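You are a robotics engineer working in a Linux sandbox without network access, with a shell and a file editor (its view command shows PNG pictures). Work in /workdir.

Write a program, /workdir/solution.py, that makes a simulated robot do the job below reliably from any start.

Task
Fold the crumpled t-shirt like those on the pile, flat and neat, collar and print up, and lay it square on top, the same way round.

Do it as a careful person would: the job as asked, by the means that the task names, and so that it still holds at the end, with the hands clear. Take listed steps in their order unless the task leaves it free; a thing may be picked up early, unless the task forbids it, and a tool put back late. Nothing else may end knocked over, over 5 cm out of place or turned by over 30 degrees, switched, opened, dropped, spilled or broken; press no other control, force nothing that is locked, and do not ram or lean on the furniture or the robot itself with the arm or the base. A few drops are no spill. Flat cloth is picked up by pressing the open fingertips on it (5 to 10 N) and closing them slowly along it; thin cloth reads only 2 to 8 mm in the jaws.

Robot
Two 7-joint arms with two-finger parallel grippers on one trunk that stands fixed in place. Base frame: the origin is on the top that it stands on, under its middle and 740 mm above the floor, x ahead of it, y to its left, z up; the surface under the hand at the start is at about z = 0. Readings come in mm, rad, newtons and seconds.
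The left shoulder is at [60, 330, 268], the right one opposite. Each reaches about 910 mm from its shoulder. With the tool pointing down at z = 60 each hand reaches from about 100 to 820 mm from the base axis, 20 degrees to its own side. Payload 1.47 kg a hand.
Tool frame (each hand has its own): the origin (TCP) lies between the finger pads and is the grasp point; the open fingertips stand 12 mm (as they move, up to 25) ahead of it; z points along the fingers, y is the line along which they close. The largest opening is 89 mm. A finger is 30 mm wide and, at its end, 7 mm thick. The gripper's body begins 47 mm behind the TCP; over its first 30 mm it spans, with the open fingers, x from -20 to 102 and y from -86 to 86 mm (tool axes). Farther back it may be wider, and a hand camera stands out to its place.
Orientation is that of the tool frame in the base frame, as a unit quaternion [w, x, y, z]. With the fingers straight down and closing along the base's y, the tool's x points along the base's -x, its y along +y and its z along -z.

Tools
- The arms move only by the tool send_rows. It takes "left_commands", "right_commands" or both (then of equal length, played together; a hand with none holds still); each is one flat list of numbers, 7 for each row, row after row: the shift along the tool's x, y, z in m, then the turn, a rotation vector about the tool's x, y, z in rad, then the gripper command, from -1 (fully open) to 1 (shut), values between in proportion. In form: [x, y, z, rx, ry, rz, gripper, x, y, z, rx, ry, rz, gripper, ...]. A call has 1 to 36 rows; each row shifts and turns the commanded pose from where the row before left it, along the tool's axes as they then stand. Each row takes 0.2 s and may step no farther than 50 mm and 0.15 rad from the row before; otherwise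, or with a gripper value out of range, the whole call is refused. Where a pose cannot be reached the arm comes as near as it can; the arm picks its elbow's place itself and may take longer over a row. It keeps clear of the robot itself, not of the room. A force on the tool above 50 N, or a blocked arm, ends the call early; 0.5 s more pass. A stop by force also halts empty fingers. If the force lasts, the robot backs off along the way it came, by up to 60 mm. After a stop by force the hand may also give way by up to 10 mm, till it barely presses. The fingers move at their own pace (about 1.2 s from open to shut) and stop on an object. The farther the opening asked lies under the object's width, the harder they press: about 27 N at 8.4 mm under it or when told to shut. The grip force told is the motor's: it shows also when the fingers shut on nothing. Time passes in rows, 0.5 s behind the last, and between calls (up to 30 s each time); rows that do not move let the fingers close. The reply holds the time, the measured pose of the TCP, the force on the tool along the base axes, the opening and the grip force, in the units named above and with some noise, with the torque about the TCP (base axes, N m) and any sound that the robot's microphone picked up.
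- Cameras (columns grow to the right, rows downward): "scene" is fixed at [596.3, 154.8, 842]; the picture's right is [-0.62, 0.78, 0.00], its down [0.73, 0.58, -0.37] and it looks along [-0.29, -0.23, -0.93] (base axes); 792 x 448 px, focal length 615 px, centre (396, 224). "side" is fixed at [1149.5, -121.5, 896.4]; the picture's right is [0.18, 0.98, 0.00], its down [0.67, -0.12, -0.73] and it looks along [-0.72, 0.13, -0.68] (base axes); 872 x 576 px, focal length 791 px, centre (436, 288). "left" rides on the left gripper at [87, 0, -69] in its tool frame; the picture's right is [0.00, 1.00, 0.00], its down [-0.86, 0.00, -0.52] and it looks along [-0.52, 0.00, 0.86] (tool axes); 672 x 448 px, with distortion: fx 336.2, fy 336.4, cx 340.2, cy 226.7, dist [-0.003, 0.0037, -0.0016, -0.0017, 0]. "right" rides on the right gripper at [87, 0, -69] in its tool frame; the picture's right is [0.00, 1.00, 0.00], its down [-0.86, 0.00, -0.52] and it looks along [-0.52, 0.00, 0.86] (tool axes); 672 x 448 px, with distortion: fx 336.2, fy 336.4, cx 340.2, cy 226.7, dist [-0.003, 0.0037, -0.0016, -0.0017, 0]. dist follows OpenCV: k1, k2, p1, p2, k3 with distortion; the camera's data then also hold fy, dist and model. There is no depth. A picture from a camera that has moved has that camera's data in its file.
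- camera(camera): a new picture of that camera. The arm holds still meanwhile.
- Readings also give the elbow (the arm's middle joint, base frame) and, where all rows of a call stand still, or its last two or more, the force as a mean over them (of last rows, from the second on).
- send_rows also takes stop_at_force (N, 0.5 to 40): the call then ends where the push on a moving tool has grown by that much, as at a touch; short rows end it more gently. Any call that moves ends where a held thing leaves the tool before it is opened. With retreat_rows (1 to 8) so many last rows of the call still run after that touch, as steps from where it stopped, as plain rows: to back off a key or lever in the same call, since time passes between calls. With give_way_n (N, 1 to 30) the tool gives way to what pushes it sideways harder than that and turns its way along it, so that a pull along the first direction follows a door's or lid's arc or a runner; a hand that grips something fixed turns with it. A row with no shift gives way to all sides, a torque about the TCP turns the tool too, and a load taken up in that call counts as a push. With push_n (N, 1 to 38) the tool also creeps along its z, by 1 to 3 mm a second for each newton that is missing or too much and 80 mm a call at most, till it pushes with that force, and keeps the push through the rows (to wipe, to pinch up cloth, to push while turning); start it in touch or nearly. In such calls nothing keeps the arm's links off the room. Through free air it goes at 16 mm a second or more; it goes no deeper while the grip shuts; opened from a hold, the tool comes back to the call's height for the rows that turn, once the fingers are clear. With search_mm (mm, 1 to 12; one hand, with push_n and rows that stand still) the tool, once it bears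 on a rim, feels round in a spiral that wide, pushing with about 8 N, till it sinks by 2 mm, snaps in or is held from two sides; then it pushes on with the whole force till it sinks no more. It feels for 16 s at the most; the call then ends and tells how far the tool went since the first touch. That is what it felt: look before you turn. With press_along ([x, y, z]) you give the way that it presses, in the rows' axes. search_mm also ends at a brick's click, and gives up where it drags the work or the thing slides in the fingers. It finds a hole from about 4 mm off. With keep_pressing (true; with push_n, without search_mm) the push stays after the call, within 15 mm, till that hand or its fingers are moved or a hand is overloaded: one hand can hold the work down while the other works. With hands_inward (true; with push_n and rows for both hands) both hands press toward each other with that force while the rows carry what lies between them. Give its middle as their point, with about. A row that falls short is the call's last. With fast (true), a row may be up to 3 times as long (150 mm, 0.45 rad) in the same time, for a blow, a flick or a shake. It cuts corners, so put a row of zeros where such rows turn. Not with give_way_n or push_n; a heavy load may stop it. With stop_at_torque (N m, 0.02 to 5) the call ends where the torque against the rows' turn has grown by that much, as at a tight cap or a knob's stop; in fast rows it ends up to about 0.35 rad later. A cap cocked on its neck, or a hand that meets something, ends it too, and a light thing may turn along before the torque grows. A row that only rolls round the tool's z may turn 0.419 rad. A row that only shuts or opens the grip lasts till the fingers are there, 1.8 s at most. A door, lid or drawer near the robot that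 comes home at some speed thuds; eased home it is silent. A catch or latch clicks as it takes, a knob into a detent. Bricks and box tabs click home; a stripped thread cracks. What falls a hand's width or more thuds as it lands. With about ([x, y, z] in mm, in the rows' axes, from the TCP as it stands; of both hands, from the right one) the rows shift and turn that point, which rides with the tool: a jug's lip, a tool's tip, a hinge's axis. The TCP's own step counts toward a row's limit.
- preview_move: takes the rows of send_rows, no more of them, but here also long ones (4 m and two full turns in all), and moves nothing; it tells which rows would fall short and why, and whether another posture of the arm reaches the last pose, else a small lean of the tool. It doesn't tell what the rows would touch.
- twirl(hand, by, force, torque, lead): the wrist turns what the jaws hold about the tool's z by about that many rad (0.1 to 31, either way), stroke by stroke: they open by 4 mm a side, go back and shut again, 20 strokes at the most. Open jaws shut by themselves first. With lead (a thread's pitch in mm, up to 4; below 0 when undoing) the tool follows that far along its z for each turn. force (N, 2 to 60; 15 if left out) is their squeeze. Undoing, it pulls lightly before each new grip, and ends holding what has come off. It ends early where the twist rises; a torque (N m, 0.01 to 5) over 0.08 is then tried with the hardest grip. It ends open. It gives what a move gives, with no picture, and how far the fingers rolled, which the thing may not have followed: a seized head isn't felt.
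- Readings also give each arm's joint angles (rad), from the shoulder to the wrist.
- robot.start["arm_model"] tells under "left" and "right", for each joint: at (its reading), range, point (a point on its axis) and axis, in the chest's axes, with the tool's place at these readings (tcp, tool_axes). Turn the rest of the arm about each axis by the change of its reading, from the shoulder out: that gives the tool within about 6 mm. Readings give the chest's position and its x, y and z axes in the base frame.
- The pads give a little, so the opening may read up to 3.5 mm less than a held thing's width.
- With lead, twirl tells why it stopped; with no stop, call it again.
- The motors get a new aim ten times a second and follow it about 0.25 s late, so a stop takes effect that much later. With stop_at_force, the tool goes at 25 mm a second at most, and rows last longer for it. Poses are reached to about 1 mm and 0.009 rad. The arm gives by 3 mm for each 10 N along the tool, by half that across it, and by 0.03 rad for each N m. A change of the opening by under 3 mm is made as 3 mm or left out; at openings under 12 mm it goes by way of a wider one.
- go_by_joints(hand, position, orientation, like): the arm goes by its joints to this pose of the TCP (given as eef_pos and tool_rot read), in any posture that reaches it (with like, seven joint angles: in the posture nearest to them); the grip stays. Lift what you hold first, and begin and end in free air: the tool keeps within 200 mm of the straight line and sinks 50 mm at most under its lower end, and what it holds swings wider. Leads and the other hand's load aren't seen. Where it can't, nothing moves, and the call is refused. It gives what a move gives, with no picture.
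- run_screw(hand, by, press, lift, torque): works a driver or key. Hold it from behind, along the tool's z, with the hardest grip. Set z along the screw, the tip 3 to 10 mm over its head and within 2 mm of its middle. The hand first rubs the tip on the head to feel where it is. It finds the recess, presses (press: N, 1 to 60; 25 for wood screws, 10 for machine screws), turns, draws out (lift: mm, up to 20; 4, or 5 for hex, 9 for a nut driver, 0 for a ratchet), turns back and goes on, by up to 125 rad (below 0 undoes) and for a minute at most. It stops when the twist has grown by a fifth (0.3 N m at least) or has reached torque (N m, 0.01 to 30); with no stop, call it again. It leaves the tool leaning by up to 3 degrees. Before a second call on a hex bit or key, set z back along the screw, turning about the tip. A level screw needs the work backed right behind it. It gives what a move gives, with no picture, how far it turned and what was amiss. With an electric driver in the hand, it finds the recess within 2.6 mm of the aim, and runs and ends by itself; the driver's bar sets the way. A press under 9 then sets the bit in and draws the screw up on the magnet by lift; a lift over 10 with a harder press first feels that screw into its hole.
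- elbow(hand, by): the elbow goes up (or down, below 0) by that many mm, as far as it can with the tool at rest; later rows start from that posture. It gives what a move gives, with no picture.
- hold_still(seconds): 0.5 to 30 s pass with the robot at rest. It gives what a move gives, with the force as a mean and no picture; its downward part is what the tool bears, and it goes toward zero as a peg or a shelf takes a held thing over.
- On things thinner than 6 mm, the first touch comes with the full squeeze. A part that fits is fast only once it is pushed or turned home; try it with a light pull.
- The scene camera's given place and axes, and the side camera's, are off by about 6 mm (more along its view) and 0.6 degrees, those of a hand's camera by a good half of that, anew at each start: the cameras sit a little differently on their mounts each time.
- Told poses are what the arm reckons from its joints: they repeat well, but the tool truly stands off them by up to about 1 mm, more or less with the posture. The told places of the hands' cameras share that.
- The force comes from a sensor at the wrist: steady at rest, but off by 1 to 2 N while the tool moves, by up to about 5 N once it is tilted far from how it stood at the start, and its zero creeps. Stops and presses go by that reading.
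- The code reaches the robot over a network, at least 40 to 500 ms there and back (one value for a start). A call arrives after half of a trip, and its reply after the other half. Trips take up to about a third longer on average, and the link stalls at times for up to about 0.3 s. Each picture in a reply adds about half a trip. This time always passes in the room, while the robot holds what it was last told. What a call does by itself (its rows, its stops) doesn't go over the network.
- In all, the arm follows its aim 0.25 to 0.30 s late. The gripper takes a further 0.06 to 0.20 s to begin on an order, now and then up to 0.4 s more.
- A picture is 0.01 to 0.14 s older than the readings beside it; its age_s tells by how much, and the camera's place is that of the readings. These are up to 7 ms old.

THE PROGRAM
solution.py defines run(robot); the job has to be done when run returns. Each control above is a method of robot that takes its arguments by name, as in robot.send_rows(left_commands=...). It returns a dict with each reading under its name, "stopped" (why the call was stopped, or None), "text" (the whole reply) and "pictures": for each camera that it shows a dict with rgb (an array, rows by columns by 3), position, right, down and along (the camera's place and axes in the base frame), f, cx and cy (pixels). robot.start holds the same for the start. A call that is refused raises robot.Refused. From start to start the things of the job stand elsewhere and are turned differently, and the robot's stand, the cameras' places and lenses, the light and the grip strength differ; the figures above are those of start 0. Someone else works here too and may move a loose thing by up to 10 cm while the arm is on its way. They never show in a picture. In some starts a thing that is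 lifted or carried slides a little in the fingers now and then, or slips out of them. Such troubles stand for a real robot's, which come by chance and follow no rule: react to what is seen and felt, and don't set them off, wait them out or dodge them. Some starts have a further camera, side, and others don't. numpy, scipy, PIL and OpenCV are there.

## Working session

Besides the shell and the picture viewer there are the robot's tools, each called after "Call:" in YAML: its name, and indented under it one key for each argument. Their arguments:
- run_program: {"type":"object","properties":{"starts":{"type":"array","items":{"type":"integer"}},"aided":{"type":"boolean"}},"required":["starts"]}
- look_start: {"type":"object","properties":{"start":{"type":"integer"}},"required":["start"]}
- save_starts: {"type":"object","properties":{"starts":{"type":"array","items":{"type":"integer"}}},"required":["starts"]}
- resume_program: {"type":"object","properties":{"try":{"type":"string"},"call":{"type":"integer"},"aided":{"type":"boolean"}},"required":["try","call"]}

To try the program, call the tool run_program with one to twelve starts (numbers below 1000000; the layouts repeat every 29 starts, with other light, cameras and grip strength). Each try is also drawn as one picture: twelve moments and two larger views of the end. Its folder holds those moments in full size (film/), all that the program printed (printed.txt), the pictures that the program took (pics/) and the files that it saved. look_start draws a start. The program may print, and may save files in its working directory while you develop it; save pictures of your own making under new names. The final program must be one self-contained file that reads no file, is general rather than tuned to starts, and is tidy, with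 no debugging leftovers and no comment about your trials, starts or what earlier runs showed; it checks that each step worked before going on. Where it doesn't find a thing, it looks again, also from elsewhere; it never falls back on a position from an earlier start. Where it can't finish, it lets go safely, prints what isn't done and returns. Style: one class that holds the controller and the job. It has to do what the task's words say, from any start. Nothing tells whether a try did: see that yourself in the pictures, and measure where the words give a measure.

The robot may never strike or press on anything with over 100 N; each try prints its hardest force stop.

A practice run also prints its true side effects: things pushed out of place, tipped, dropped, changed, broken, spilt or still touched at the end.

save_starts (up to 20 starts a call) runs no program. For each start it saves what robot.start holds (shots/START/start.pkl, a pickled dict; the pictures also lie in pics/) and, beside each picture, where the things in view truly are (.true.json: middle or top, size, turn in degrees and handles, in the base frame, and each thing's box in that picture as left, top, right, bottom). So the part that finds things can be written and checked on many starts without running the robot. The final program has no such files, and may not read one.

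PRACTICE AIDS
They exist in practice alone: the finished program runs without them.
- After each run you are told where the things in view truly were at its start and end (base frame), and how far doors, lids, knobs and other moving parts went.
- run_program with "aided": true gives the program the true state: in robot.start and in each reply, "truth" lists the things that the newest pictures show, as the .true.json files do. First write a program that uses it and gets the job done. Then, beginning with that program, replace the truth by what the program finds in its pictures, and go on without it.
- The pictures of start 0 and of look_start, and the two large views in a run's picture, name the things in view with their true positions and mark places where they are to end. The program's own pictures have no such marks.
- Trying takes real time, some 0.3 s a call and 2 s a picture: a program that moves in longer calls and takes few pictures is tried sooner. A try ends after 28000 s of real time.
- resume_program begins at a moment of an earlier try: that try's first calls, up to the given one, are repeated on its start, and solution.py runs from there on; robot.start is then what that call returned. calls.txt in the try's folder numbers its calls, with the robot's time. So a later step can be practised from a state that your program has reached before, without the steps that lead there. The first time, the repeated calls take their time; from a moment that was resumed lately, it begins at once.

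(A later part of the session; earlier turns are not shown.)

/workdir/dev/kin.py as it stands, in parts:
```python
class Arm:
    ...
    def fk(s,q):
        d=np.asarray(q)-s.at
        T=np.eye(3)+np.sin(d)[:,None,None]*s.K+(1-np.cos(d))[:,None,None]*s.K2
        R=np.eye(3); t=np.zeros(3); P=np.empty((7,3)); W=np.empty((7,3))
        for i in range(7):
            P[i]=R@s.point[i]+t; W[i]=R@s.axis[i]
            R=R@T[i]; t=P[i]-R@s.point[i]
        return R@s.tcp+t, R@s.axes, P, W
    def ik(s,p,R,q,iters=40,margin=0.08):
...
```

```bash
cd /workdir; python3 - <<'E'
import pickle,numpy as np,cv2,sys
sys.path.insert(0,'dev')
from scipy.spatial.transform import Rotation as Rot
exec(open('dev/kin.py').read())
st=pickle.load(open('shots/0/start.pkl','rb'))
np.set_printoptions(precision=2,suppress=True,linewidth=150)
for h in ('left','right'):
    a=Arm(st,h); print(a.lo,a.hi); x,X,P,W=a.fk(np.zeros(7)); print(x,X); print(np.c_[P,W])
print(st['text'][:1500])
E
cat runs/006_start26/printed.txt | cut -c1-420 | sed -n 1,14p; grep -h '!' runs/006_start*/printed.txt | cut -c1-300 | sort | uniq -c | sort -rn | head -12
```

```text
[-3.05 -2.02 -3.05 -0.05 -3.05 -1.66 -3.05] [3.05 2.06 3.05 3.16 3.05 3.11 3.05]
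[ -41.06  329.88 1150.49] [[-1.  0.  0.]
 [-0. -1. -0.]
 [ 0. -0.  1.]]
[[  59.87  329.92  268.      0.      0.     -1.  ]
 [  59.87  329.92  268.     -0.      1.      0.  ]
 [  59.85  329.98  561.04    0.      0.     -1.  ]
 [ 112.33  329.97  561.05   -0.      1.      0.  ]
 [  34.8   329.91  903.62    0.     -0.     -1.  ]
 [  34.8   329.91  903.62   -0.      1.     -0.  ]
 [ -41.12  329.85 1000.69   -0.      0.     -1.  ]]
[-3.05 -2.02 -3.05 -0.05 -3.05 -1.66 -3.05] [3.05 2.06 3.05 3.16 3.05 3.11 3.05]
[ -40.79 -330.2  1150.35] [[-1.  0. -0.]
 [-0. -1.  0.]
 [-0.  0.  1.]]
[[  60.13 -330.08  268.      0.      0.      1.  ]
 [  60.13 -330.08  268.     -0.      1.      0.  ]
 [  60.2  -330.1   561.05    0.     -0.      1.  ]
 [ 112.67 -330.06  561.05   -0.      1.     -0.  ]
 [  35.21 -330.09  903.55   -0.      0.      1.  ]
 [  35.21 -330.09  903.55   -0.      1.     -0.  ]
 [ -40.75 -330.12 1000.55   -0.      0.      1.  ]]
clock: 0.0
left_eef_pos: [354.2, 165.7, 354.0]
left_tool_rot: [0.0, 0.001, 1.0, 0.0]
left_ft_force: [0.0, 0.0, 0.0]
left_moment: [0.0, 0.0, 0.0]
left_width: 88.8
left_gripper_force: 0.1
left_joint angles: [1.07, -0.529, -0.41, 2.122, -0.202, 1.511, -2.421]
left_elbow: [27.0, 433.2, 545.2]
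right_eef_pos: [372.6, -121.5, 347.9]
right_tool_rot: [0.0, 0.0, 1.0, 0.0]
right_ft_force: [0.0, 0.0, 0.0]
right_moment: [0.0, 0.0, 0.0]
right_width: 88.8
right_gripper_force: 0.1
right_joint angles: [1.058, -0.377, -0.377, 2.042, -0.138, 1.454, -2.421]
right_elbow: [46.0, -393.9, 558.1]
chest position: [-0.0, -0.1, 268.0]
chest axes: [[1.0, 0.0004, 0.0], [-0.0004, 1.0, 0.0], [0.0, 0.0, 1.0]]
variant None Sun Dec 27 09:10:03 2026
[1] move t=1.9 wall=2 stop=None pics=[] | l [350.4, 330.3, 400.0] w=88.7 F=[0.1, -0.2, -0.3] | r [349.1, -330.1, 400.2] w=88.7 F=[0.0, 0.0, 0.1]
      q [0.9, -0.75, -0.52, 2.06, -0.35, 1.75, -2.7] [0.92, -0.76, -0.52, 2.06, -0.36, 1.76, -2.69]
[2] goto t=5.8 wall=6 stop=None pics=[] | l [350.6, 329.8, 400.0] w=88.7 F=[0.2, -0.1, -0.3] | r [459.6, -329.7, 199.9] w=88.7 F=[-0.2, 0.0, 0.0]
      q [0.9, -0.75, -0.52, 2.06, -0.35, 1.75, -2.7] [0.05, -0.2, -0.04, 2.34, -0.01, 1.0, 0.01]
0 0 0 every row is in reach
0 0 -20 every row is in reach
0 0 -40 every row is in reach
[3] goto t=9.0 wall=10 stop=None pics=[] | l [350.7, 329.8, 400.0] w=88.7 F=[0.1, -0.2, -0.2] | r [260.9, 16.3, 199.8] w=88.7 F=[-0.2, -0.1, 0.1]
      q [0.9, -0.75, -0.52, 2.06, -0.35, 1.75, -2.7] [1.03, -0.2, 0.01, 2.34, 0.0, 1.0, -0.0]
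0 60 0 right hand would fall short: row 6, 7 (row 6: joint 4 at its end (1 is at the shoulder); short by 20.0 mm and 0.0 rad; another posture of the arm reaches the last pose)
0 60 -20 every row is in reach
0 60 -40 every row is in reach
[4] goto t=12.0 wall=14 stop=None pics=[] | l [350.7, 329.7, 400.0] w=88.7 F=[0.2, -0.2, -0.2] | r [461.1, -330.2, 200.1] w=88.7 F=[0.4, 0.1, 0.2]
      1     ! right hand out of reach, approached as far as the arm can: row 2 (row 2: the arm would meet the robot's body; short by 38.0 mm and 0.07 rad)
      1     ! right hand out of reach, approached as far as the arm can: row 2 (row 2: the arm would meet the robot's body; short by 30.0 mm and 0.035 rad)
      1     ! right hand out of reach, approached as far as the arm can: row 2 (row 2: the arm would meet the robot's body; short by 27.0 mm and 0.052 rad)
      1     ! right hand out of reach, approached as far as the arm can: row 2 (row 2: the arm would meet the robot's body; short by 26.0 mm and 0.035 rad)
      1     ! right hand out of reach, approached as far as the arm can: row 2 (row 2: the arm would meet the robot's body; short by 24.0 mm and 0.052 rad)
      1     ! right hand out of reach, approached as far as the arm can: row 2 (row 2: the arm would meet the robot's body; short by 24.0 mm and 0.035 rad)
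      1     ! right hand out of reach, approached as far as the arm can: row 14 (row 14: the arm would meet the other arm; short by 34.0 mm and 0.087 rad)
      1     ! right hand out of reach, approached as far as the arm can: row 14 (row 14: the arm would meet the other arm; short by 25.0 mm and 0.07 rad)
      1     ! left hand out of reach, approached as far as the arm can: row 3 (row 3: the arm would meet the other arm; short by 19.0 mm and 0.0 rad)
```

View /workdir/dev/m_top.png

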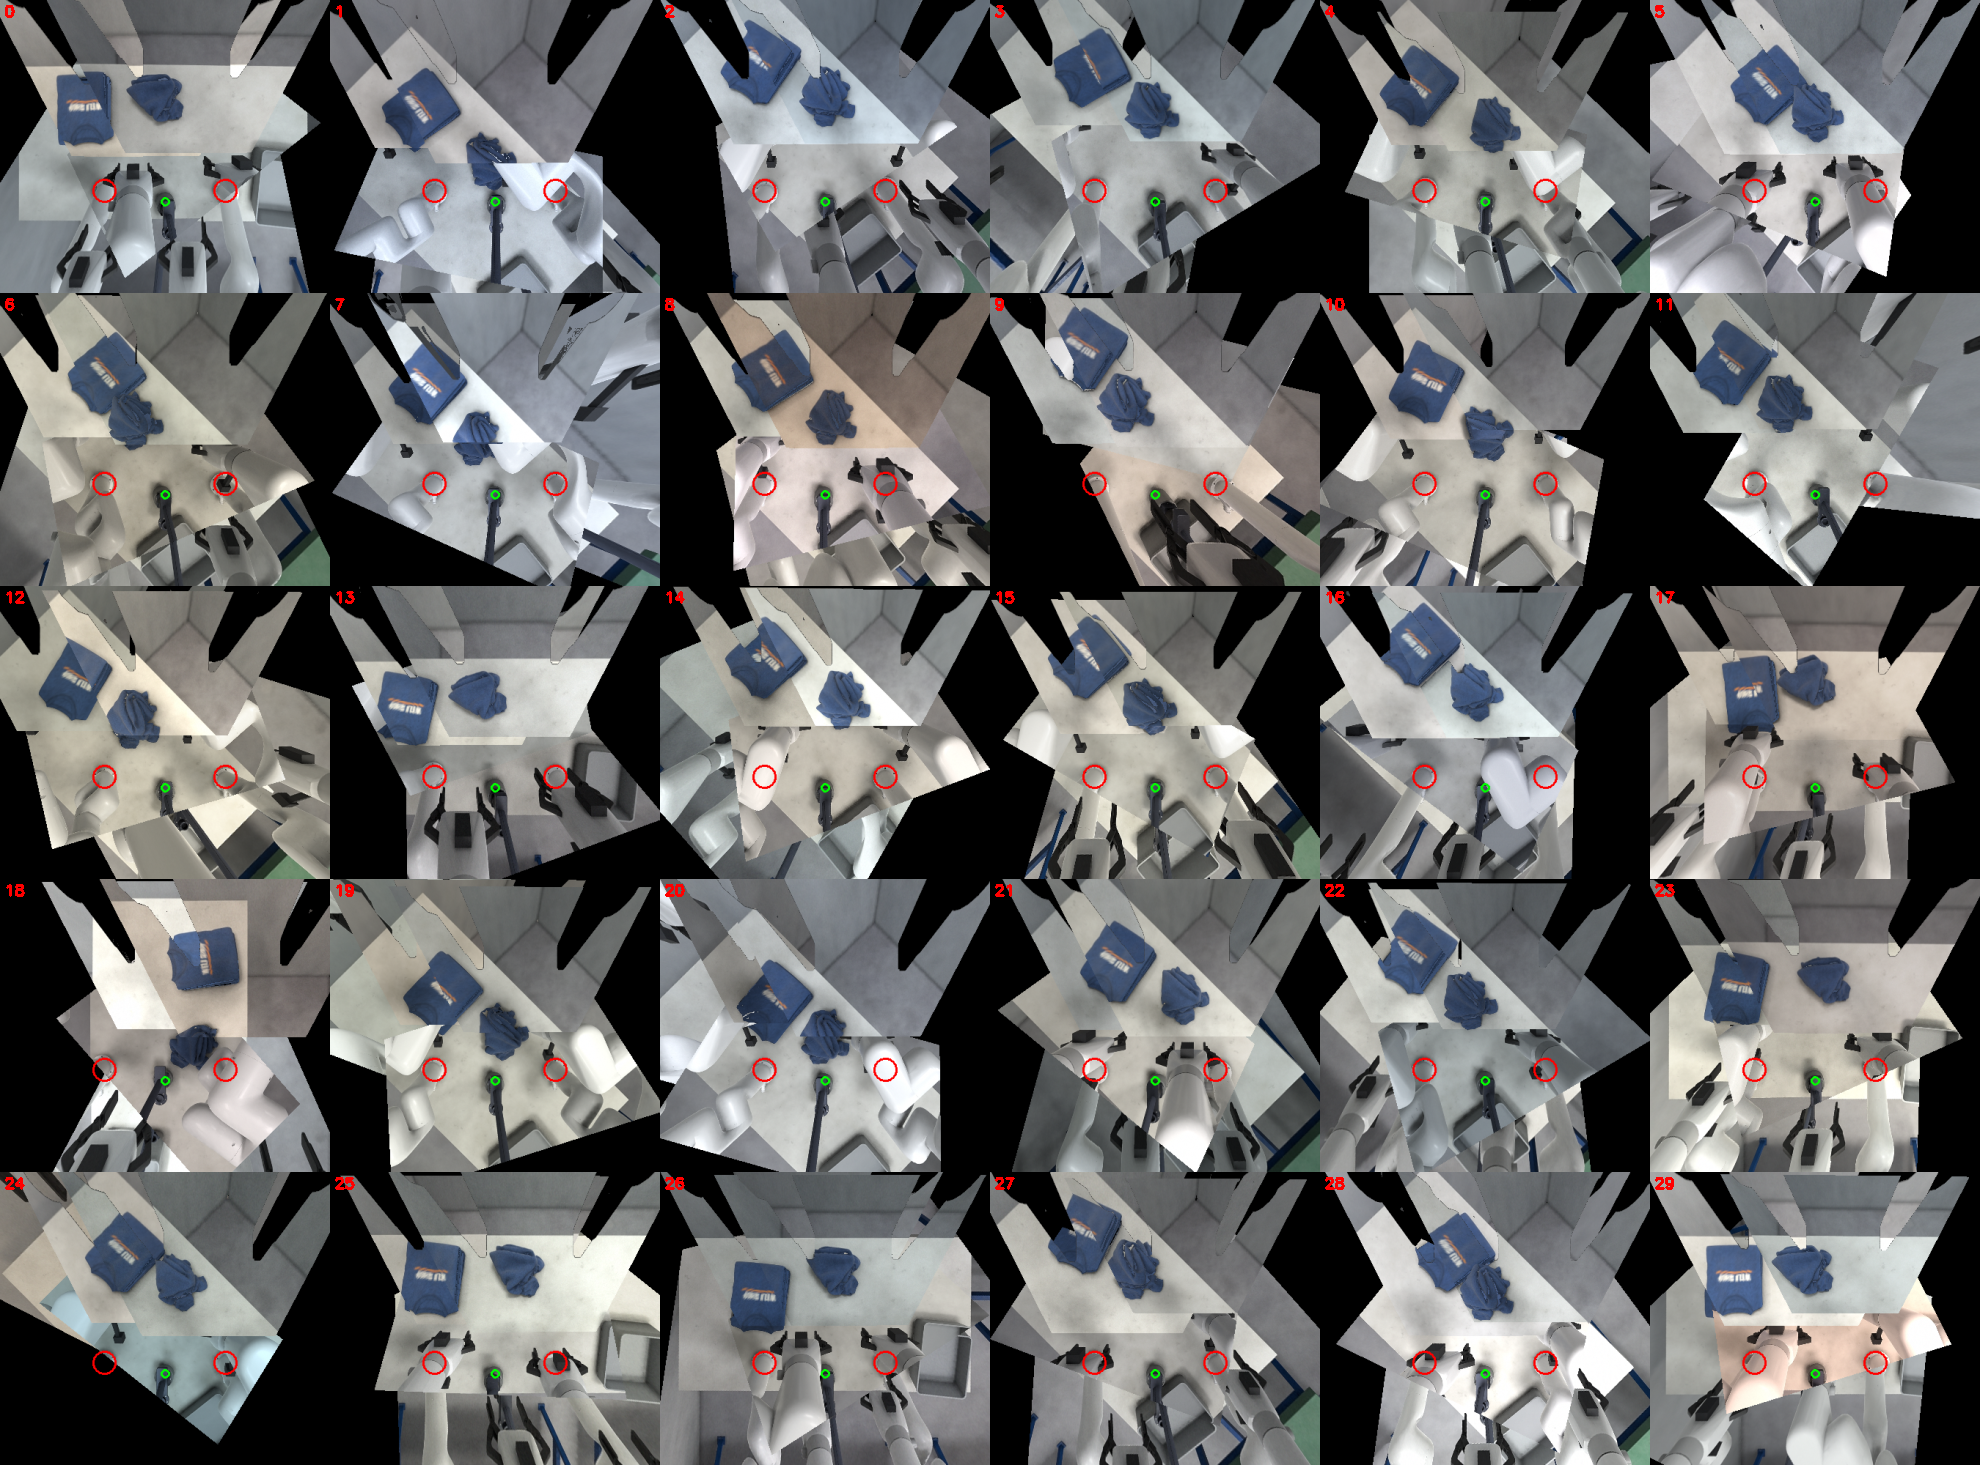

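```bash
mkdir -p /workdir/w && cd /workdir/w && cat > core.py <<'E'
import time
import cv2
import numpy as np
from scipy.spatial.transform import Rotation

HANDS = ("left", "right")
UP = np.array([0.0, 0.0, 1.0])
TIP = 24.0


def unit(azimuth):
    a = np.radians(azimuth)
    return np.stack([np.cos(a), np.sin(a)], -1)


def azimuth(v):
    v = np.asarray(v, float)
    return np.degrees(np.arctan2(v[..., 1], v[..., 0]))


def wrap(angle):
    return (angle + 180.0) % 360.0 - 180.0


def at(xy, z):
    return np.array([xy[0], xy[1], z], float)


def norm(v):
    return np.linalg.norm(v, axis=-1)


def other(hand):
    return HANDS[hand == "left"]


class Setback(Exception):
    pass


class Core:
    def __init__(self, robot):
        self.robot = robot
        self.now = robot.start
        self.grip = {h: 89.0 if robot.start[h + "_width"] > 60 else 0.0 for h in HANDS}
        chest = np.array(robot.start["chest axes"], float).T
        self.shoulder, self.turn = {}, {}
        for h in HANDS:
            model = robot.start["arm_model"][h]
            self.shoulder[h] = chest @ model["point"][0] + robot.start["chest position"]
            self.turn[h] = np.sign(model["axis"][0][2])
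        self.file = open("log.txt", "a")
        self.t0 = time.time()
        self.calls = 0

    def log(self, *a):
        print(f"[{self.calls}] t={self.now['clock']:.0f} w={time.time()-self.t0:.0f}", *a, file=self.file, flush=True)

    def call(self, name, **kw):
        reply = getattr(self.robot, name)(**kw)
        self.calls += 1
        if "left_eef_pos" in reply:
            self.now = reply
            self.log("   ", name, reply["stopped"] or "", *[f"|{h[0]} {np.round(self.tip(h)).astype(int).tolist()} w={self.width(h)} F={reply[h+'_ft_force']} q={np.round(reply[h+'_joint angles'],1).tolist()}" for h in HANDS])
            for line in reply.get("text", "").split("\n"):
                if any(k in line for k in ("reach", "sound", "short", "slip")):
                    self.log("    !", line)
        return reply

    # ---- arm geometry
    def axes(self, hand):
        w, x, y, z = self.now[hand + "_tool_rot"]
        return Rotation.from_quat([x, y, z, w])

    def tip(self, hand):
        return np.array(self.now[hand + "_eef_pos"], float) + self.axes(hand).apply([0, 0, TIP])

    def width(self, hand):
        return self.now[hand + "_width"]

    def bearing(self, hand, point):
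        return azimuth(np.asarray(point)[..., :2] - self.shoulder[hand][:2])

    def state(self, hand):
        """[x, y, z, heading, lean x, lean y] of a hand."""
        axes = self.axes(hand)
        z = axes.apply(UP)
        lean = unit(azimuth(z)) * np.degrees(np.arccos(np.clip(-z[2], -1, 1)))
        x = self.tilt(lean).inv().apply(axes.apply([1, 0, 0]))
        tip = self.tip(hand)
        bearing = self.bearing(hand, tip)
        return np.r_[tip, bearing + wrap(azimuth(x) - bearing), lean]

    @staticmethod
    def tilt(lean):
        lean = np.radians(lean)
        return Rotation.from_rotvec(np.stack([lean[..., 1], -lean[..., 0], 0 * lean[..., 0]], -1))

    def wrist(self, hand, tip, lean):
        angle = np.radians(norm(lean))[..., None]
        z = np.concatenate([np.radians(lean) * np.sinc(angle / np.pi), -np.cos(angle)], -1)
        flange = tip - (247 + TIP) * z
        side = unit(self.bearing(hand, tip - 100 * z) + 90)
        offset = np.cross(z, np.concatenate([side, 0 * angle], -1))
        return flange - 76 * offset / np.maximum(norm(offset), 1e-6)[..., None], flange

    def strain(self, hand, tip, lean):
        """By how many mm the wrist is outside the shell where the arm moves freely."""
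        d = self.wrist(hand, tip, lean)[0] - self.shoulder[hand]
        return (np.maximum(norm(d) - 612, 0) + np.maximum(205 - norm(d), 0)
                + np.maximum(np.minimum(150 - norm(d[..., :2]), 260 - d[..., 2]), 0))

    def reachable(self, hand, states):
        """The states with as much lean added, away from the shoulder or toward it, as the reach asks."""
        states = np.array(states, float, ndmin=2)
        extra = np.arange(-35.0, 120.0)
        lean = states[:, None, 4:] + extra[:, None] * unit(self.bearing(hand, states))[:, None]
        strain = self.strain(hand, states[:, None, :3], lean)
        best = np.argmin(strain + 0.25 * np.abs(extra), 1)
        rows = np.arange(len(states))
        states[:, 4:] = lean[rows, best]
        return states, strain[rows, best]

    def poses(self, states):
        axes = self.tilt(states[:, 4:]) * Rotation.from_euler("zx", np.c_[-states[:, 3], 180 + 0 * states[:, 3]], degrees=True)
        return states[:, :3] - axes.apply([0, 0, TIP]), axes

    def body(self, hand, states):
        """Centres and radii of spheres that cover the arm."""
        tcp, axes = self.poses(states)
        wrist, flange = self.wrist(hand, states[:, :3], states[:, 4:])
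        shoulder = self.shoulder[hand] + 0 * wrist
        d = wrist - shoulder
        reach = np.minimum(norm(d), 648)
        pitch = np.arctan2(d[:, 2], norm(d[:, :2])) + np.arccos(np.clip((298 ** 2 + reach ** 2 - 351 ** 2) / (596 * reach), -1, 1))
        elbow = shoulder + 298 * np.c_[unit(azimuth(d)) * np.cos(pitch)[:, None], np.sin(pitch)]
        links = ((shoulder * [1, 1, 0.1], shoulder, 4, 66), (shoulder, elbow, 5, 68), (elbow, wrist, 6, 58),
                 (flange, flange + (tcp - flange) * 0.7, 4, 46))
        centres = [a + (b - a) * t for a, b, n, _ in links for t in np.linspace(0, 1, n)]
        radii = [r for _, _, n, r in links for _ in range(n)]
        for point, radius in (((0, 45, -55), 32), ((0, -45, -55), 32), ((82, 0, -72), 32), ((0, 0, 0), 28)):
            centres.append(tcp + axes.apply(point))
            radii.append(radius)
        return np.stack(centres, 1), np.array(radii)

    def clearance(self, left, right):
        (a, ra), (b, rb) = self.body("left", left), self.body("right", right)
        gap = (norm(a[:, :, None] - b[:, None]) - ra[:, None] - rb).min((1, 2))
        for c, r in ((a, ra), (b, rb)):
            gap = np.minimum(gap, (norm(c[..., :2]) - r - np.where(c[..., 2] < 130, 55, 25)).min(1))
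        return gap

    # ---- motion
    def move(self, paths, step=47.0, rest=0, exact=True, **options):
        """Run the hands together through their way points (states), in straight lines."""
        count = max(len(p) for p in paths.values())
        last = {h: self.state(h) for h in paths}
        tracks = {h: [last[h][None]] for h in paths}
        for k in range(count):
            dense, effort = {}, 1e-6
            for h, path in paths.items():
                goal = np.array(path[min(k, len(path) - 1)], float)
                bearing = self.bearing(h, goal)
                goal[3] = bearing + wrap(goal[3] - bearing)
                dense[h] = self.reachable(h, np.linspace(last[h], goal, 41))[0]
                if k == 0:
                    dense[h][0] = last[h]
                last[h] = goal
                tcp, axes = self.poses(dense[h])
                effort = np.maximum(effort, np.maximum(norm(np.diff(tcp, axis=0)) / step, (axes[:-1].inv() * axes[1:]).magnitude() / 0.14))
            effort = np.r_[0, np.cumsum(effort)]
            marks = np.linspace(0, effort[-1], int(np.ceil(effort[-1])) + 1)[1:]
            for h in paths:
                tracks[h].append(np.stack([np.interp(marks, effort, column) for column in dense[h].T], 1))
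        tracks = {h: np.vstack(t + [t[-1][-1:]] * rest)[1:] for h, t in tracks.items()}
        total = len(next(iter(tracks.values())))
        for part in np.array_split(np.arange(total), -(-total // 35)):
            reply = self.call("send_rows", **self.rows({h: t[part] for h, t in tracks.items()}), **options)
            if reply["stopped"]:
                if "stop_at_force" in options:
                    return False
                raise Setback("a move was stopped: %s" % reply["stopped"])
            miss = max(norm(self.tip(h) - t[part[-1], :3]) for h, t in tracks.items())
            if miss > 12:
                self.log("MISS", round(miss))
                if exact:
                    raise Setback("a hand fell short of its goal")
                return False
        return True

    def rows(self, tracks):
        rows = {}
        for h, track in tracks.items():
            tcp, axes = self.poses(track)
            here, turned, rows[h] = np.array(self.now[h + "_eef_pos"], float), self.axes(h), []
            for k in range(len(track)):
                shift, turn = turned.inv().apply(tcp[k] - here), (turned.inv() * axes[k]).as_rotvec()
                shift, turn = shift * min(1, 49.8 / max(norm(shift), 1e-9)), turn * min(1, 0.149 / max(norm(turn), 1e-9))
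                rows[h].append([*shift / 1000, *turn, 1 - self.grip[h] / 44.5])
                here, turned = here + turned.apply(shift), turned * Rotation.from_rotvec(turn)
        return {h + "_commands": [float(v) for row in r for v in row] for h, r in rows.items()}

    def fingers(self, openings, **options):
        commands = {h + "_commands": [float(v) for w in ws for v in (0, 0, 0, 0, 0, 0, 1 - w / 44.5)] for h, ws in openings.items()}
        self.grip.update({h: ws[-1] for h, ws in openings.items()})
        return self.call("send_rows", **commands, **options)

    def swing(self, hand, goal):
        """Go by the joints, into the posture with the elbow up and the wrist unwound."""
        state = self.reachable(hand, goal)[0]
        tcp, axes = self.poses(state)
        x, y, z, w = axes.as_quat()[0]
        bearing = self.bearing(hand, goal)
        like = [np.radians(bearing) * self.turn[hand], 0, 0, 1.7, 0, 1.0, np.radians(wrap(state[0, 3] - bearing)) * -self.turn[hand]]
        self.call("go_by_joints", hand=hand, position=tcp[0].tolist(), orientation=[float(v) for v in (w, x, y, z)], like=[float(v) for v in like])

    # ---- pictures
    def picture(self, camera):
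        reply = self.call("camera", camera=camera)
        for t in reply.get("truth", []):
            if "work" in t["name"]:
                self.truth = t
                self.log("   truth", camera, np.round(t["own_corners"]).astype(int).tolist(), np.round(t["neck"]).astype(int).tolist(), t["lies_open"])
        return reply["pictures"][camera]

    @staticmethod
    def project(picture, points):
        d = points - np.asarray(picture["position"])
        depth = np.maximum(d @ np.asarray(picture["along"]), 1e-3)
        x, y = d @ np.asarray(picture["right"]) / depth, d @ np.asarray(picture["down"]) / depth
        k1, k2, p1, p2, k3 = picture.get("dist", (0,) * 5)
        r2 = np.minimum(x * x + y * y, 4)
        s = 1 + k1 * r2 + k2 * r2 ** 2 + k3 * r2 ** 3
        x, y = x * s + 2 * p1 * x * y + p2 * (r2 + 2 * x * x), y * s + p1 * (r2 + 2 * y * y) + 2 * p2 * x * y
        return x * picture["f"] + picture["cx"], y * picture.get("fy", picture["f"]) + picture["cy"]

    def sample(self, picture, points):
        """Colours at a grid of points, relative to the table's, and which of them the camera sees."""
        rgb = cv2.GaussianBlur(picture["rgb"].astype(np.float32), (0, 0), 0.7)
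        rows, columns = rgb.shape[:2]
        grey = rgb.mean(2)
        pale = rgb[(grey >= np.percentile(grey, 70)) & (grey <= np.percentile(grey, 92))]
        rgb /= np.median(pale, 0)
        fingers = (rgb.max(2) < 0.42) & (rgb[..., 2] < 1.35 * rgb[..., 0] + 0.02)
        fingers[:int(0.58 * rows)] = False
        fingers = cv2.dilate(cv2.morphologyEx(fingers.astype(np.uint8), cv2.MORPH_OPEN, np.ones((5, 5))), np.ones((11, 11)))
        u, v = (c.astype(np.float32) for c in self.project(picture, points))
        seen = cv2.remap(fingers, u, v, cv2.INTER_NEAREST, borderValue=1) == 0
        return cv2.remap(rgb, u, v, cv2.INTER_LINEAR), seen

    @staticmethod
    def is_cloth(rgb):
        return (rgb[..., 2] > 1.45 * rgb[..., 0] + 0.02)
E
cat > mock.py <<'E'
"""Kinematic robot + single-layer PBD cloth, for logic tests only."""
import sys, os, json, pickle, numpy as np, cv2
from scipy.spatial.transform import Rotation as Rot
exec(open('/workdir/dev/kin.py').read())
H=('left','right')
OUT=np.array([(228,0),(228,420),(262,405),(308,534),(205,600),(85,640),(0,622)],float)
def inside(poly,P): return np.array([cv2.pointPolygonTest(poly.astype(np.float32),(float(p[0]),float(p[1])),True) for p in P])
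class Cloth:
    def __init__(s,c,rng):
        poly=np.vstack([OUT,(OUT*[-1,1])[-2::-1]]); s.poly=poly
        xs=np.r_[-308,-266,np.linspace(-228,228,13),266,308]; ys=np.linspace(0,640,17)
        G=np.stack(np.meshgrid(xs,ys,indexing='ij'),-1); d=inside(poly,G.reshape(-1,2)).reshape(G.shape[:2]); ok=d>-14
        idx=-np.ones(ok.shape,int); idx[ok]=np.arange(ok.sum()); s.uv=G[ok]
        s.groups=[]
        for (di,dj,k) in ((1,0,1),(0,1,1),(1,1,.5),(1,-1,.5),(2,0,.03),(0,2,.03)):
            E={}
            for i in range(len(xs)):
                for j in range(len(ys)):
                    a,b=i+di,j+dj
                    if 0<=a<len(xs) and 0<=b<len(ys) and ok[i,j] and ok[a,b]: E.setdefault(((i//max(di,1)) if di else (j//dj))%2,[]).append((idx[i,j],idx[a,b]))
            for e in E.values():
                e=np.array(e); s.groups.append((e[:,0],e[:,1],np.linalg.norm(s.uv[e[:,0]]-s.uv[e[:,1]],axis=1),k))
        T=[]
        for i in range(len(xs)-1):
            for j in range(len(ys)-1):
                q=[v for v in (idx[i,j],idx[i+1,j],idx[i+1,j+1],idx[i,j+1]) if v>=0]
                if len(q)>=3: T.append(q[:3])
                if len(q)==4: T.append([q[0],q[2],q[3]])
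        s.T=np.array(T)
        u=s.uv-[0,320]; a=rng.uniform(0,6.28); R=np.array([[np.cos(a),-np.sin(a)],[np.sin(a),np.cos(a)]])
        tri=lambda x,p: np.abs((x+p/2)%(2*p)-p)-p/2
        f=np.c_[tri(u[:,0]+rng.uniform(-80,80),170),tri(u[:,1]+rng.uniform(-80,80),190)]
        s.x=np.c_[f@R.T+c,2+rng.uniform(0,3,len(u))]; s.v=s.x*0; s.pins={}; s.quiet=0
        near=lambda p:int(np.argmin(np.linalg.norm(s.uv-p,axis=1)))
        s.marks=[near(p) for p in ((228,0),(-228,0),(-308,534),(308,534),(0,622))]
    def step(s,dt,tips,floor):
        if not s.pins and s.quiet>12: return
        x0=s.x.copy(); s.v[:,2]-=9810*dt*0.35; s.v*=0.85; x=s.x+s.v*dt
        f=floor(x0); f=np.where(x0[:,2]<f-45,-1e4,f)
        for it in range(5):
            for h,(ii,off,geo) in s.pins.items():
                d=x-tips[h]; n=np.linalg.norm(d,axis=1)+1e-9; x=tips[h]+d*np.minimum(1,geo/n)[:,None]
            for a,b,l,k in s.groups:
                d=x[b]-x[a]; n=np.sqrt((d*d).sum(1))+1e-9; c=d*(k*0.5*(1-l/n))[:,None]; x[a]+=c; x[b]-=c
                for h,(ii,off,geo) in s.pins.items(): x[ii]=tips[h]+off
            pen=f+2-x[:,2]; m=pen>0; x[m,2]=f[m]+2
            t=x[m,:2]-x0[m,:2]; n=np.linalg.norm(t,axis=1)+1e-9; x[m,:2]-=t*np.minimum(1,1.5*np.minimum(pen[m],3)/n)[:,None]
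        s.v=(x-x0)/dt; s.x=x; s.quiet=0 if s.pins else s.quiet+1
class Refused(Exception): pass
class Robot:
    Refused=Refused
    def __init__(s,n,seed=0):
        st=pickle.load(open(f'/workdir/shots/{n}/start.pkl','rb')); s.st=st; s.L=json.load(open('/workdir/dev/layouts.json'))[str(n%29)]
        s.arm={h:Arm(st,h) for h in H}; s.q={h:np.array(st[h+'_joint angles']) for h in H}; s.w={h:89. for h in H}; s.t=0; s.n=0; s.short=[]
        s.cloth=Cloth(np.array(s.L['heap']),np.random.default_rng(seed+n))
        a=np.radians(90 if s.L['ang']==0 else 45 if s.L['ang']==45 else 0); s.u=np.array([np.cos(a),np.sin(a)]); s.v=np.array([s.u[1],-s.u[0]])
        a=np.radians(s.L['yaw']); s.pu=np.array([np.cos(a),np.sin(a)]); s.pv=np.array([s.pu[1],-s.pu[0]]); s.pc=np.array(s.L['pile'],float)
        s.start=dict(st); s.start.update(s.read()); s.start['truth']=s.truth()
        s.start['pictures']={c:s.render(c) for c in st['pictures']}
    def floor(s,x):
        d=x[:,:2]-s.pc; m=np.minimum(143-np.abs(d@s.pu),186-np.abs(d@s.pv))
        return np.where(x[:,:2]@s.v>s.L['edge'],-740,np.clip(m+20,0,20)*2)
    def pose(s,h): x,X,_,_=s.arm[h].fk(s.q[h]); return x,Rot.from_matrix(X)
    def tip(s,h): x,R=s.pose(h); return x+R.apply([0,0,24])
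    def tension(s):
        p=s.cloth.pins
        if len(p)<2: return 0
        return max(0,np.linalg.norm(s.tip('left')-s.tip('right'))-np.linalg.norm(s.cloth.uv[p['left'][0][0]]-s.cloth.uv[p['right'][0][0]])-10)*0.3
    def read(s,stopped=None,text=''):
        r=dict(stopped=stopped,text=text,clock=round(s.t,1),pictures={})
        for h in H:
            x,R=s.pose(h); q=R.as_quat(); d=s.tip(H[h=='left'])-s.tip(h)
            r.update({h+'_eef_pos':x.round(1).tolist(),h+'_tool_rot':[q[3],*q[:3]],h+'_ft_force':(s.tension()*d/np.linalg.norm(d)).round(1).tolist(),h+'_width':3. if h in s.cloth.pins else round(s.w[h],1),h+'_gripper_force':0,h+'_joint angles':s.q[h].tolist(),h+'_elbow':s.arm[h].fk(s.q[h])[2][3].tolist()})
        return r
    def truth(s):
        x=s.cloth.x[s.cloth.marks]
        return [dict(name='blue work t-shirt',centre=s.cloth.x.mean(0).tolist(),own_corners=x[:4].tolist(),neck=x[4].tolist(),lies_open=0),dict(name='folded blue t-shirt',centre=[*s.pc,29],yaw=s.L['yaw'])]
    def advance(s,old,n=5):
        new={h:s.tip(h) for h in H}
        for k in range(1,n+1): s.cloth.step(0.04,{h:old[h]+(new[h]-old[h])*k/n for h in H},s.floor)
        s.t+=0.04*n
    def setgrip(s,h,g):
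        w=44.5*(1-g); c=s.cloth
        if w<1 and s.w[h]>=1:
            t=s.tip(h); d=np.linalg.norm(c.x-t,axis=1); ii=np.argsort(d); ii=ii[d[ii]<max(d.min()+4,22)]
            if d.min()<34: c.pins[h]=(ii,(c.x[ii]-t)*0.8,np.min([np.linalg.norm(c.uv-c.uv[i],axis=1) for i in ii],0)+d[ii].max()); c.quiet=0
        if w>8: c.pins.pop(h,None)
        s.w[h]=w
    def send_rows(s,left_commands=None,right_commands=None,stop_at_force=None,push_n=None,fast=False,dry=False,**kw):
        C={h:np.array(c).reshape(-1,7) for h,c in zip(H,(left_commands,right_commands)) if c is not None}; N={len(c) for c in C.values()}; m=3 if fast else 1
        if len(N)!=1 or not 1<=max(N)<=36: raise Refused('rows %s'%N)
        for c in C.values():
            if not dry and (np.linalg.norm(c[:,:3],axis=1).max()>0.05*m or np.linalg.norm(c[:,3:6],axis=1).max()>0.15*m) or np.abs(c[:,6]).max()>1 or not np.isfinite(c).all(): raise Refused('step')
        P={h:s.pose(h) for h in C}; text=''; stopped=None; T0=s.tension(); q0=dict(s.q)
        if push_n:
            for h in C:
                t=s.tip(h); P[h]=(P[h][0]+[0,0,max(s.floor(t[None])[0]+3-t[2],-60)],P[h][1])
        for k in range(max(N)):
            old={h:s.tip(h) for h in H}
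            for h,c in C.items():
                x,R=P[h]; P[h]=(x+R.apply(c[k,:3]*1000),R*Rot.from_rotvec(c[k,3:6]))
                s.q[h],e=s.arm[h].ik(*P[h],s.q[h],iters=30,margin=0.0)
                if e>0.02: text+=f'{h} hand out of reach row {k} {e:.2f} {s.q[h].round(2)}\n'
                if dry: continue
                s.setgrip(h,c[k,6]); t=s.tip(h)
                if t[2]<s.floor(t[None])[0]-6: stopped='force'; text+='hit'
            if text and not dry: s.short.append(text)
            if dry:
                if text: break
                continue
            s.advance(old)
            if s.tension()-T0>(stop_at_force or 50): stopped='force'
            if text or stopped: break
        if dry: s.q=q0; return dict(text=text or 'every row is in reach',stopped=None)
        s.advance({h:s.tip(h) for h in H},12); s.n+=1
        return s.read(stopped,text)
    def preview_move(s,**kw): return s.send_rows(dry=True,**kw)
    def go_by_joints(s,hand,position,orientation,like=None):
        w,x,y,z=orientation; q,e=s.arm[hand].ik(np.array(position),Rot.from_quat([x,y,z,w]),like if like is not None else s.q[hand],iters=150)
        if e>0.02: raise Refused('cannot reach')
        old={h:s.tip(h) for h in H}; s.q[hand]=q; s.advance(old,75); s.n+=1; return s.read()
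    def hold_still(s,seconds): s.advance({h:s.tip(h) for h in H},int(seconds*25)); s.n+=1; return s.read()
    def render(s,c):
        if c not in s.st['pictures']: raise Refused('no camera')
        p=dict(s.st['pictures'][c]); p.pop('dist',None)
        if c in H:
            x,R=s.pose(c); p.update(position=x+R.apply([87,0,-69]),right=R.apply([0,1,0]),down=R.apply([-.857,0,-.515]),along=R.apply([-.515,0,.857]))
        M=np.array([p['right'],p['down'],p['along']]); o=np.array(p['position']); h,w=p['rgb'].shape[:2]
        U,V=np.meshgrid(np.arange(w),np.arange(h)); D=np.dstack([(U-p['cx'])/p['f'],(V-p['cy'])/p.get('fy',p['f']),np.ones((h,w))])@M
        hit=lambda z:(o+D*((z-o[2])/np.minimum(D[...,2:],-1e-3)))[...,:2]
        im=np.full((h,w,3),(120,117,120),np.uint8); g=hit(0); im[(g@s.v<s.L['edge'])&(g@s.v>s.L['edge']-850)&(np.abs(g@s.u)<1200)]=(215,212,205)
        for z in (2,20,40):
            g=hit(z)-s.pc; a,b=g@s.pu,g@s.pv; im[(np.abs(a)<143)&(np.abs(b)<186)]=(55,80,125) if z==40 else (35,50,80)
        im[(np.abs(a)<85)&(np.abs(b+5)<22)]=(225,225,225); im[(np.abs(a)<100)&(np.abs(b-35)<7)]=(220,130,70)
        cl=s.cloth; Y=(cl.x-o)@M.T; px=np.c_[Y[:,0]/Y[:,2]*p['f']+p['cx'],Y[:,1]/Y[:,2]*p.get('fy',p['f'])+p['cy']]
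        X=cl.x[cl.T]; n=np.cross(X[:,1]-X[:,0],X[:,2]-X[:,0]); front=(n*(o-X[:,0])).sum(1)>0; uv=cl.uv[cl.T].mean(1)
        for i in np.argsort(X[:,:,2].mean(1)-np.abs(uv[:,0])*0.01+uv[:,1]*0.01):
            if Y[cl.T[i],2].min()<30: continue
            col=(55,80,125)
            if front[i] and abs(uv[i,0])<80 and 440<uv[i,1]<480: col=(225,225,225)
            if front[i] and abs(uv[i,0])<100 and 420<uv[i,1]<440: col=(220,130,70)
            cv2.fillConvexPoly(im,(px[cl.T[i]]*8).astype(np.int32),col,cv2.LINE_AA,3)
        if c in H:
            for sg in (-1,1):
                k=s.w[c]/89; cv2.fillConvexPoly(im,np.array([(340+sg*145*k,284),(340+sg*(145*k+35),284),(340+sg*(200*k+120),448),(340+sg*190*k,448),(340+sg*130*k,345)],np.int32),(35,33,30))
        p['rgb']=im; return p
    def camera(s,camera):
        p=s.render(camera); s.n+=1; cv2.imwrite(f'pics/{s.n:03d}_{camera}.png',p['rgb'][...,::-1]); s.t+=0.2
        return dict(pictures={camera:p},truth=s.truth(),stopped=None,text='')
if __name__=='__main__':
    src=open(sys.argv[1]).read()
    for n in sys.argv[2:]:
        d=f'/workdir/w/mock/{n}'; os.system(f'rm -rf {d}; mkdir -p {d}/pics'); os.chdir(d)
        r=Robot(int(n)); g={'__name__':'solution'}; exec(compile(src,sys.argv[1],'exec'),g); g['run'](r)
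        d=r.cloth.x[:,:2]-r.pc; a,b=d@r.pu,d@r.pv
        print('==',n,'t=%.0f'%r.t,'u %.0f..%.0f v %.0f..%.0f'%(a.min(),a.max(),b.min(),b.max()),'short',r.short[:3],flush=True)
E
cd /workdir; python3 - <<'E'
import json,glob
print(open('shots/0/pics/000_side.true.json').read()[:1200] if glob.glob('shots/0/pics/000_side.true.json') else glob.glob('shots/0/**',recursive=True))
E
grep -n "q \[" runs/006_start26/printed.txt | sed -n 2,8p
```

```text
{"time_s": 0.0, "things": [{"name": "blue work t-shirt", "centre": [550.0, 38.0, 37.0], "corners": [[459.0, 70.0, 57.0], [461.0, -89.0, 2.0], [644.0, -85.0, 1.0], [639.0, 165.0, 11.0]], "top_z": 108.0, "own_corners": [[642.0, 92.0, 2.0], [561.0, 6.0, 2.0], [657.0, -63.0, 1.0], [590.0, 100.0, 1.0]], "lies_open": 0.14, "neck": [458.0, -79.0, 2.0], "box": [366, 364, 587, 549]}, {"name": "folded blue t-shirt", "centre": [494.0, 420.0, 29.0], "size": [286.0, 372.0, 20.0], "yaw": 92.0, "tilt": 0, "foot_top_z": [20.0, 39.0], "box": [603, 290, 872, 499]}]}
5:      q [0.9, -0.75, -0.52, 2.06, -0.35, 1.75, -2.7] [0.05, -0.2, -0.04, 2.34, -0.01, 1.0, 0.01]
10:      q [0.9, -0.75, -0.52, 2.06, -0.35, 1.75, -2.7] [1.03, -0.2, 0.01, 2.34, 0.0, 1.0, -0.0]
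15:      q [0.9, -0.75, -0.52, 2.06, -0.35, 1.75, -2.7] [-0.06, -0.19, 0.05, 2.33, 0.02, 1.01, 1.56]
20:      q [0.9, -0.75, -0.52, 2.06, -0.35, 1.75, -2.7] [0.96, -0.2, 0.08, 2.34, 0.01, 1.0, 1.56]
25:      q [0.9, -0.75, -0.52, 2.06, -0.35, 1.75, -2.7] [0.13, -0.2, -0.13, 2.34, -0.03, 1.0, -1.54]
30:      q [0.9, -0.75, -0.52, 2.06, -0.35, 1.75, -2.7] [1.08, -0.2, -0.03, 2.34, -0.01, 1.0, -1.56]
```

Call:
save_starts:
  starts: [42,46,52,54,55,58,75,81,83]

```text
shots/42: start.pkl, pics/000_scene.true.json, pics/000_right.true.json, pics/000_left.true.json, pics/000_side.true.json
shots/46: start.pkl, pics/000_scene.true.json, pics/000_right.true.json, pics/000_left.true.json, pics/000_side.true.json
shots/52: start.pkl, pics/000_scene.true.json, pics/000_right.true.json, pics/000_left.true.json, pics/000_side.true.json
shots/54: start.pkl, pics/000_scene.true.json, pics/000_right.true.json, pics/000_left.true.json, pics/000_side.true.json
shots/55: start.pkl, pics/000_scene.true.json, pics/000_right.true.json, pics/000_left.true.json, pics/000_side.true.json
shots/58: start.pkl, pics/000_scene.true.json, pics/000_right.true.json, pics/000_left.true.json, pics/000_side.true.json
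shots/75: start.pkl, pics/000_scene.true.json, pics/000_right.true.json, pics/000_left.true.json, pics/000_side.true.json
shots/81: start.pkl, pics/000_scene.true.json, pics/000_right.true.json, pics/000_left.true.json, pics/000_side.true.json
shots/83: start.pkl, pics/000_scene.true.json, pics/000_right.true.json, pics/000_left.true.json, pics/000_side.true.json
```

```bash
cd /workdir; python3 - <<'E'
import pickle,json,glob
for n in (0,13,17,23,25,26,29,42,46,52,54,55,58,75,81,83):
    st=pickle.load(open(f'shots/{n}/start.pkl','rb'))
    T={}
    for f in glob.glob(f'shots/{n}/pics/*.true.json'):
        for t in json.load(open(f))['things']: T[t['name']]=t
    print(n,n%29,[round(v) for v in st['pictures']['scene']['position']],'side' in st['pictures'],{k[:8]:(t['centre'][:2],t.get('yaw'),t.get('size')) for k,t in T.items()})
E
```

```text
0 0 [596, 155, 842] True {'blue wor': ([550.0, 38.0], None, None), 'folded b': ([494.0, 420.0], 92.0, [286.0, 372.0, 20.0])}
13 13 [218, -1, 865] True {'blue wor': ([485.0, 84.0], None, None), 'folded b': ([414.0, 477.0], 76.0, [286.0, 372.0, 20.0])}
17 17 [663, 122, 831] True {'blue wor': ([554.0, 35.0], None, None), 'folded b': ([492.0, 332.0], 94.0, [286.0, 372.0, 20.0])}
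23 23 [557, 67, 877] True {'blue wor': ([535.0, -49.0], None, None), 'folded b': ([479.0, 420.0], 77.0, [286.0, 372.0, 20.0])}
25 25 [647, -57, 850] True {'blue wor': ([546.0, -119.0], None, None), 'folded b': ([493.0, 323.0], 81.0, [286.0, 372.0, 20.0])}
26 26 [623, 140, 838] True {'blue wor': ([550.0, -45.0], None, None), 'folded b': ([401.0, 357.0], 82.0, [286.0, 372.0, 20.0])}
29 0 [558, 54, 869] True {'blue wor': ([550.0, 38.0], None, None)}
42 13 [549, 9, 848] True {'blue wor': ([485.0, 84.0], None, None), 'folded b': ([414.0, 477.0], 76.0, [286.0, 372.0, 20.0])}
46 17 [556, 56, 868] True {'blue wor': ([554.0, 35.0], None, None), 'folded b': ([492.0, 332.0], 94.0, [286.0, 372.0, 20.0])}
52 23 [590, -151, 839] True {'blue wor': ([535.0, -49.0], None, None), 'folded b': ([479.0, 420.0], 77.0, [286.0, 372.0, 20.0])}
54 25 [600, -19, 865] True {'blue wor': ([546.0, -119.0], None, None), 'folded b': ([493.0, 323.0], 81.0, [286.0, 372.0, 20.0])}
55 26 [515, 68, 878] True {'blue wor': ([550.0, -45.0], None, None), 'folded b': ([401.0, 357.0], 82.0, [286.0, 372.0, 20.0])}
58 0 [655, -21, 836] True {'blue wor': ([550.0, 38.0], None, None), 'folded b': ([494.0, 420.0], 92.0, [286.0, 372.0, 20.0])}
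75 17 [630, 7, 848] True {'blue wor': ([554.0, 35.0], None, None), 'folded b': ([492.0, 332.0], 94.0, [286.0, 372.0, 20.0])}
81 23 [572, 37, 864] True {'blue wor': ([535.0, -49.0], None, None), 'folded b': ([479.0, 420.0], 77.0, [286.0, 372.0, 20.0])}
83 25 [477, -282, 884] True {'blue wor': ([546.0, -119.0], None, None), 'folded b': ([493.0, 323.0], 81.0, [286.0, 372.0, 20.0])}
```

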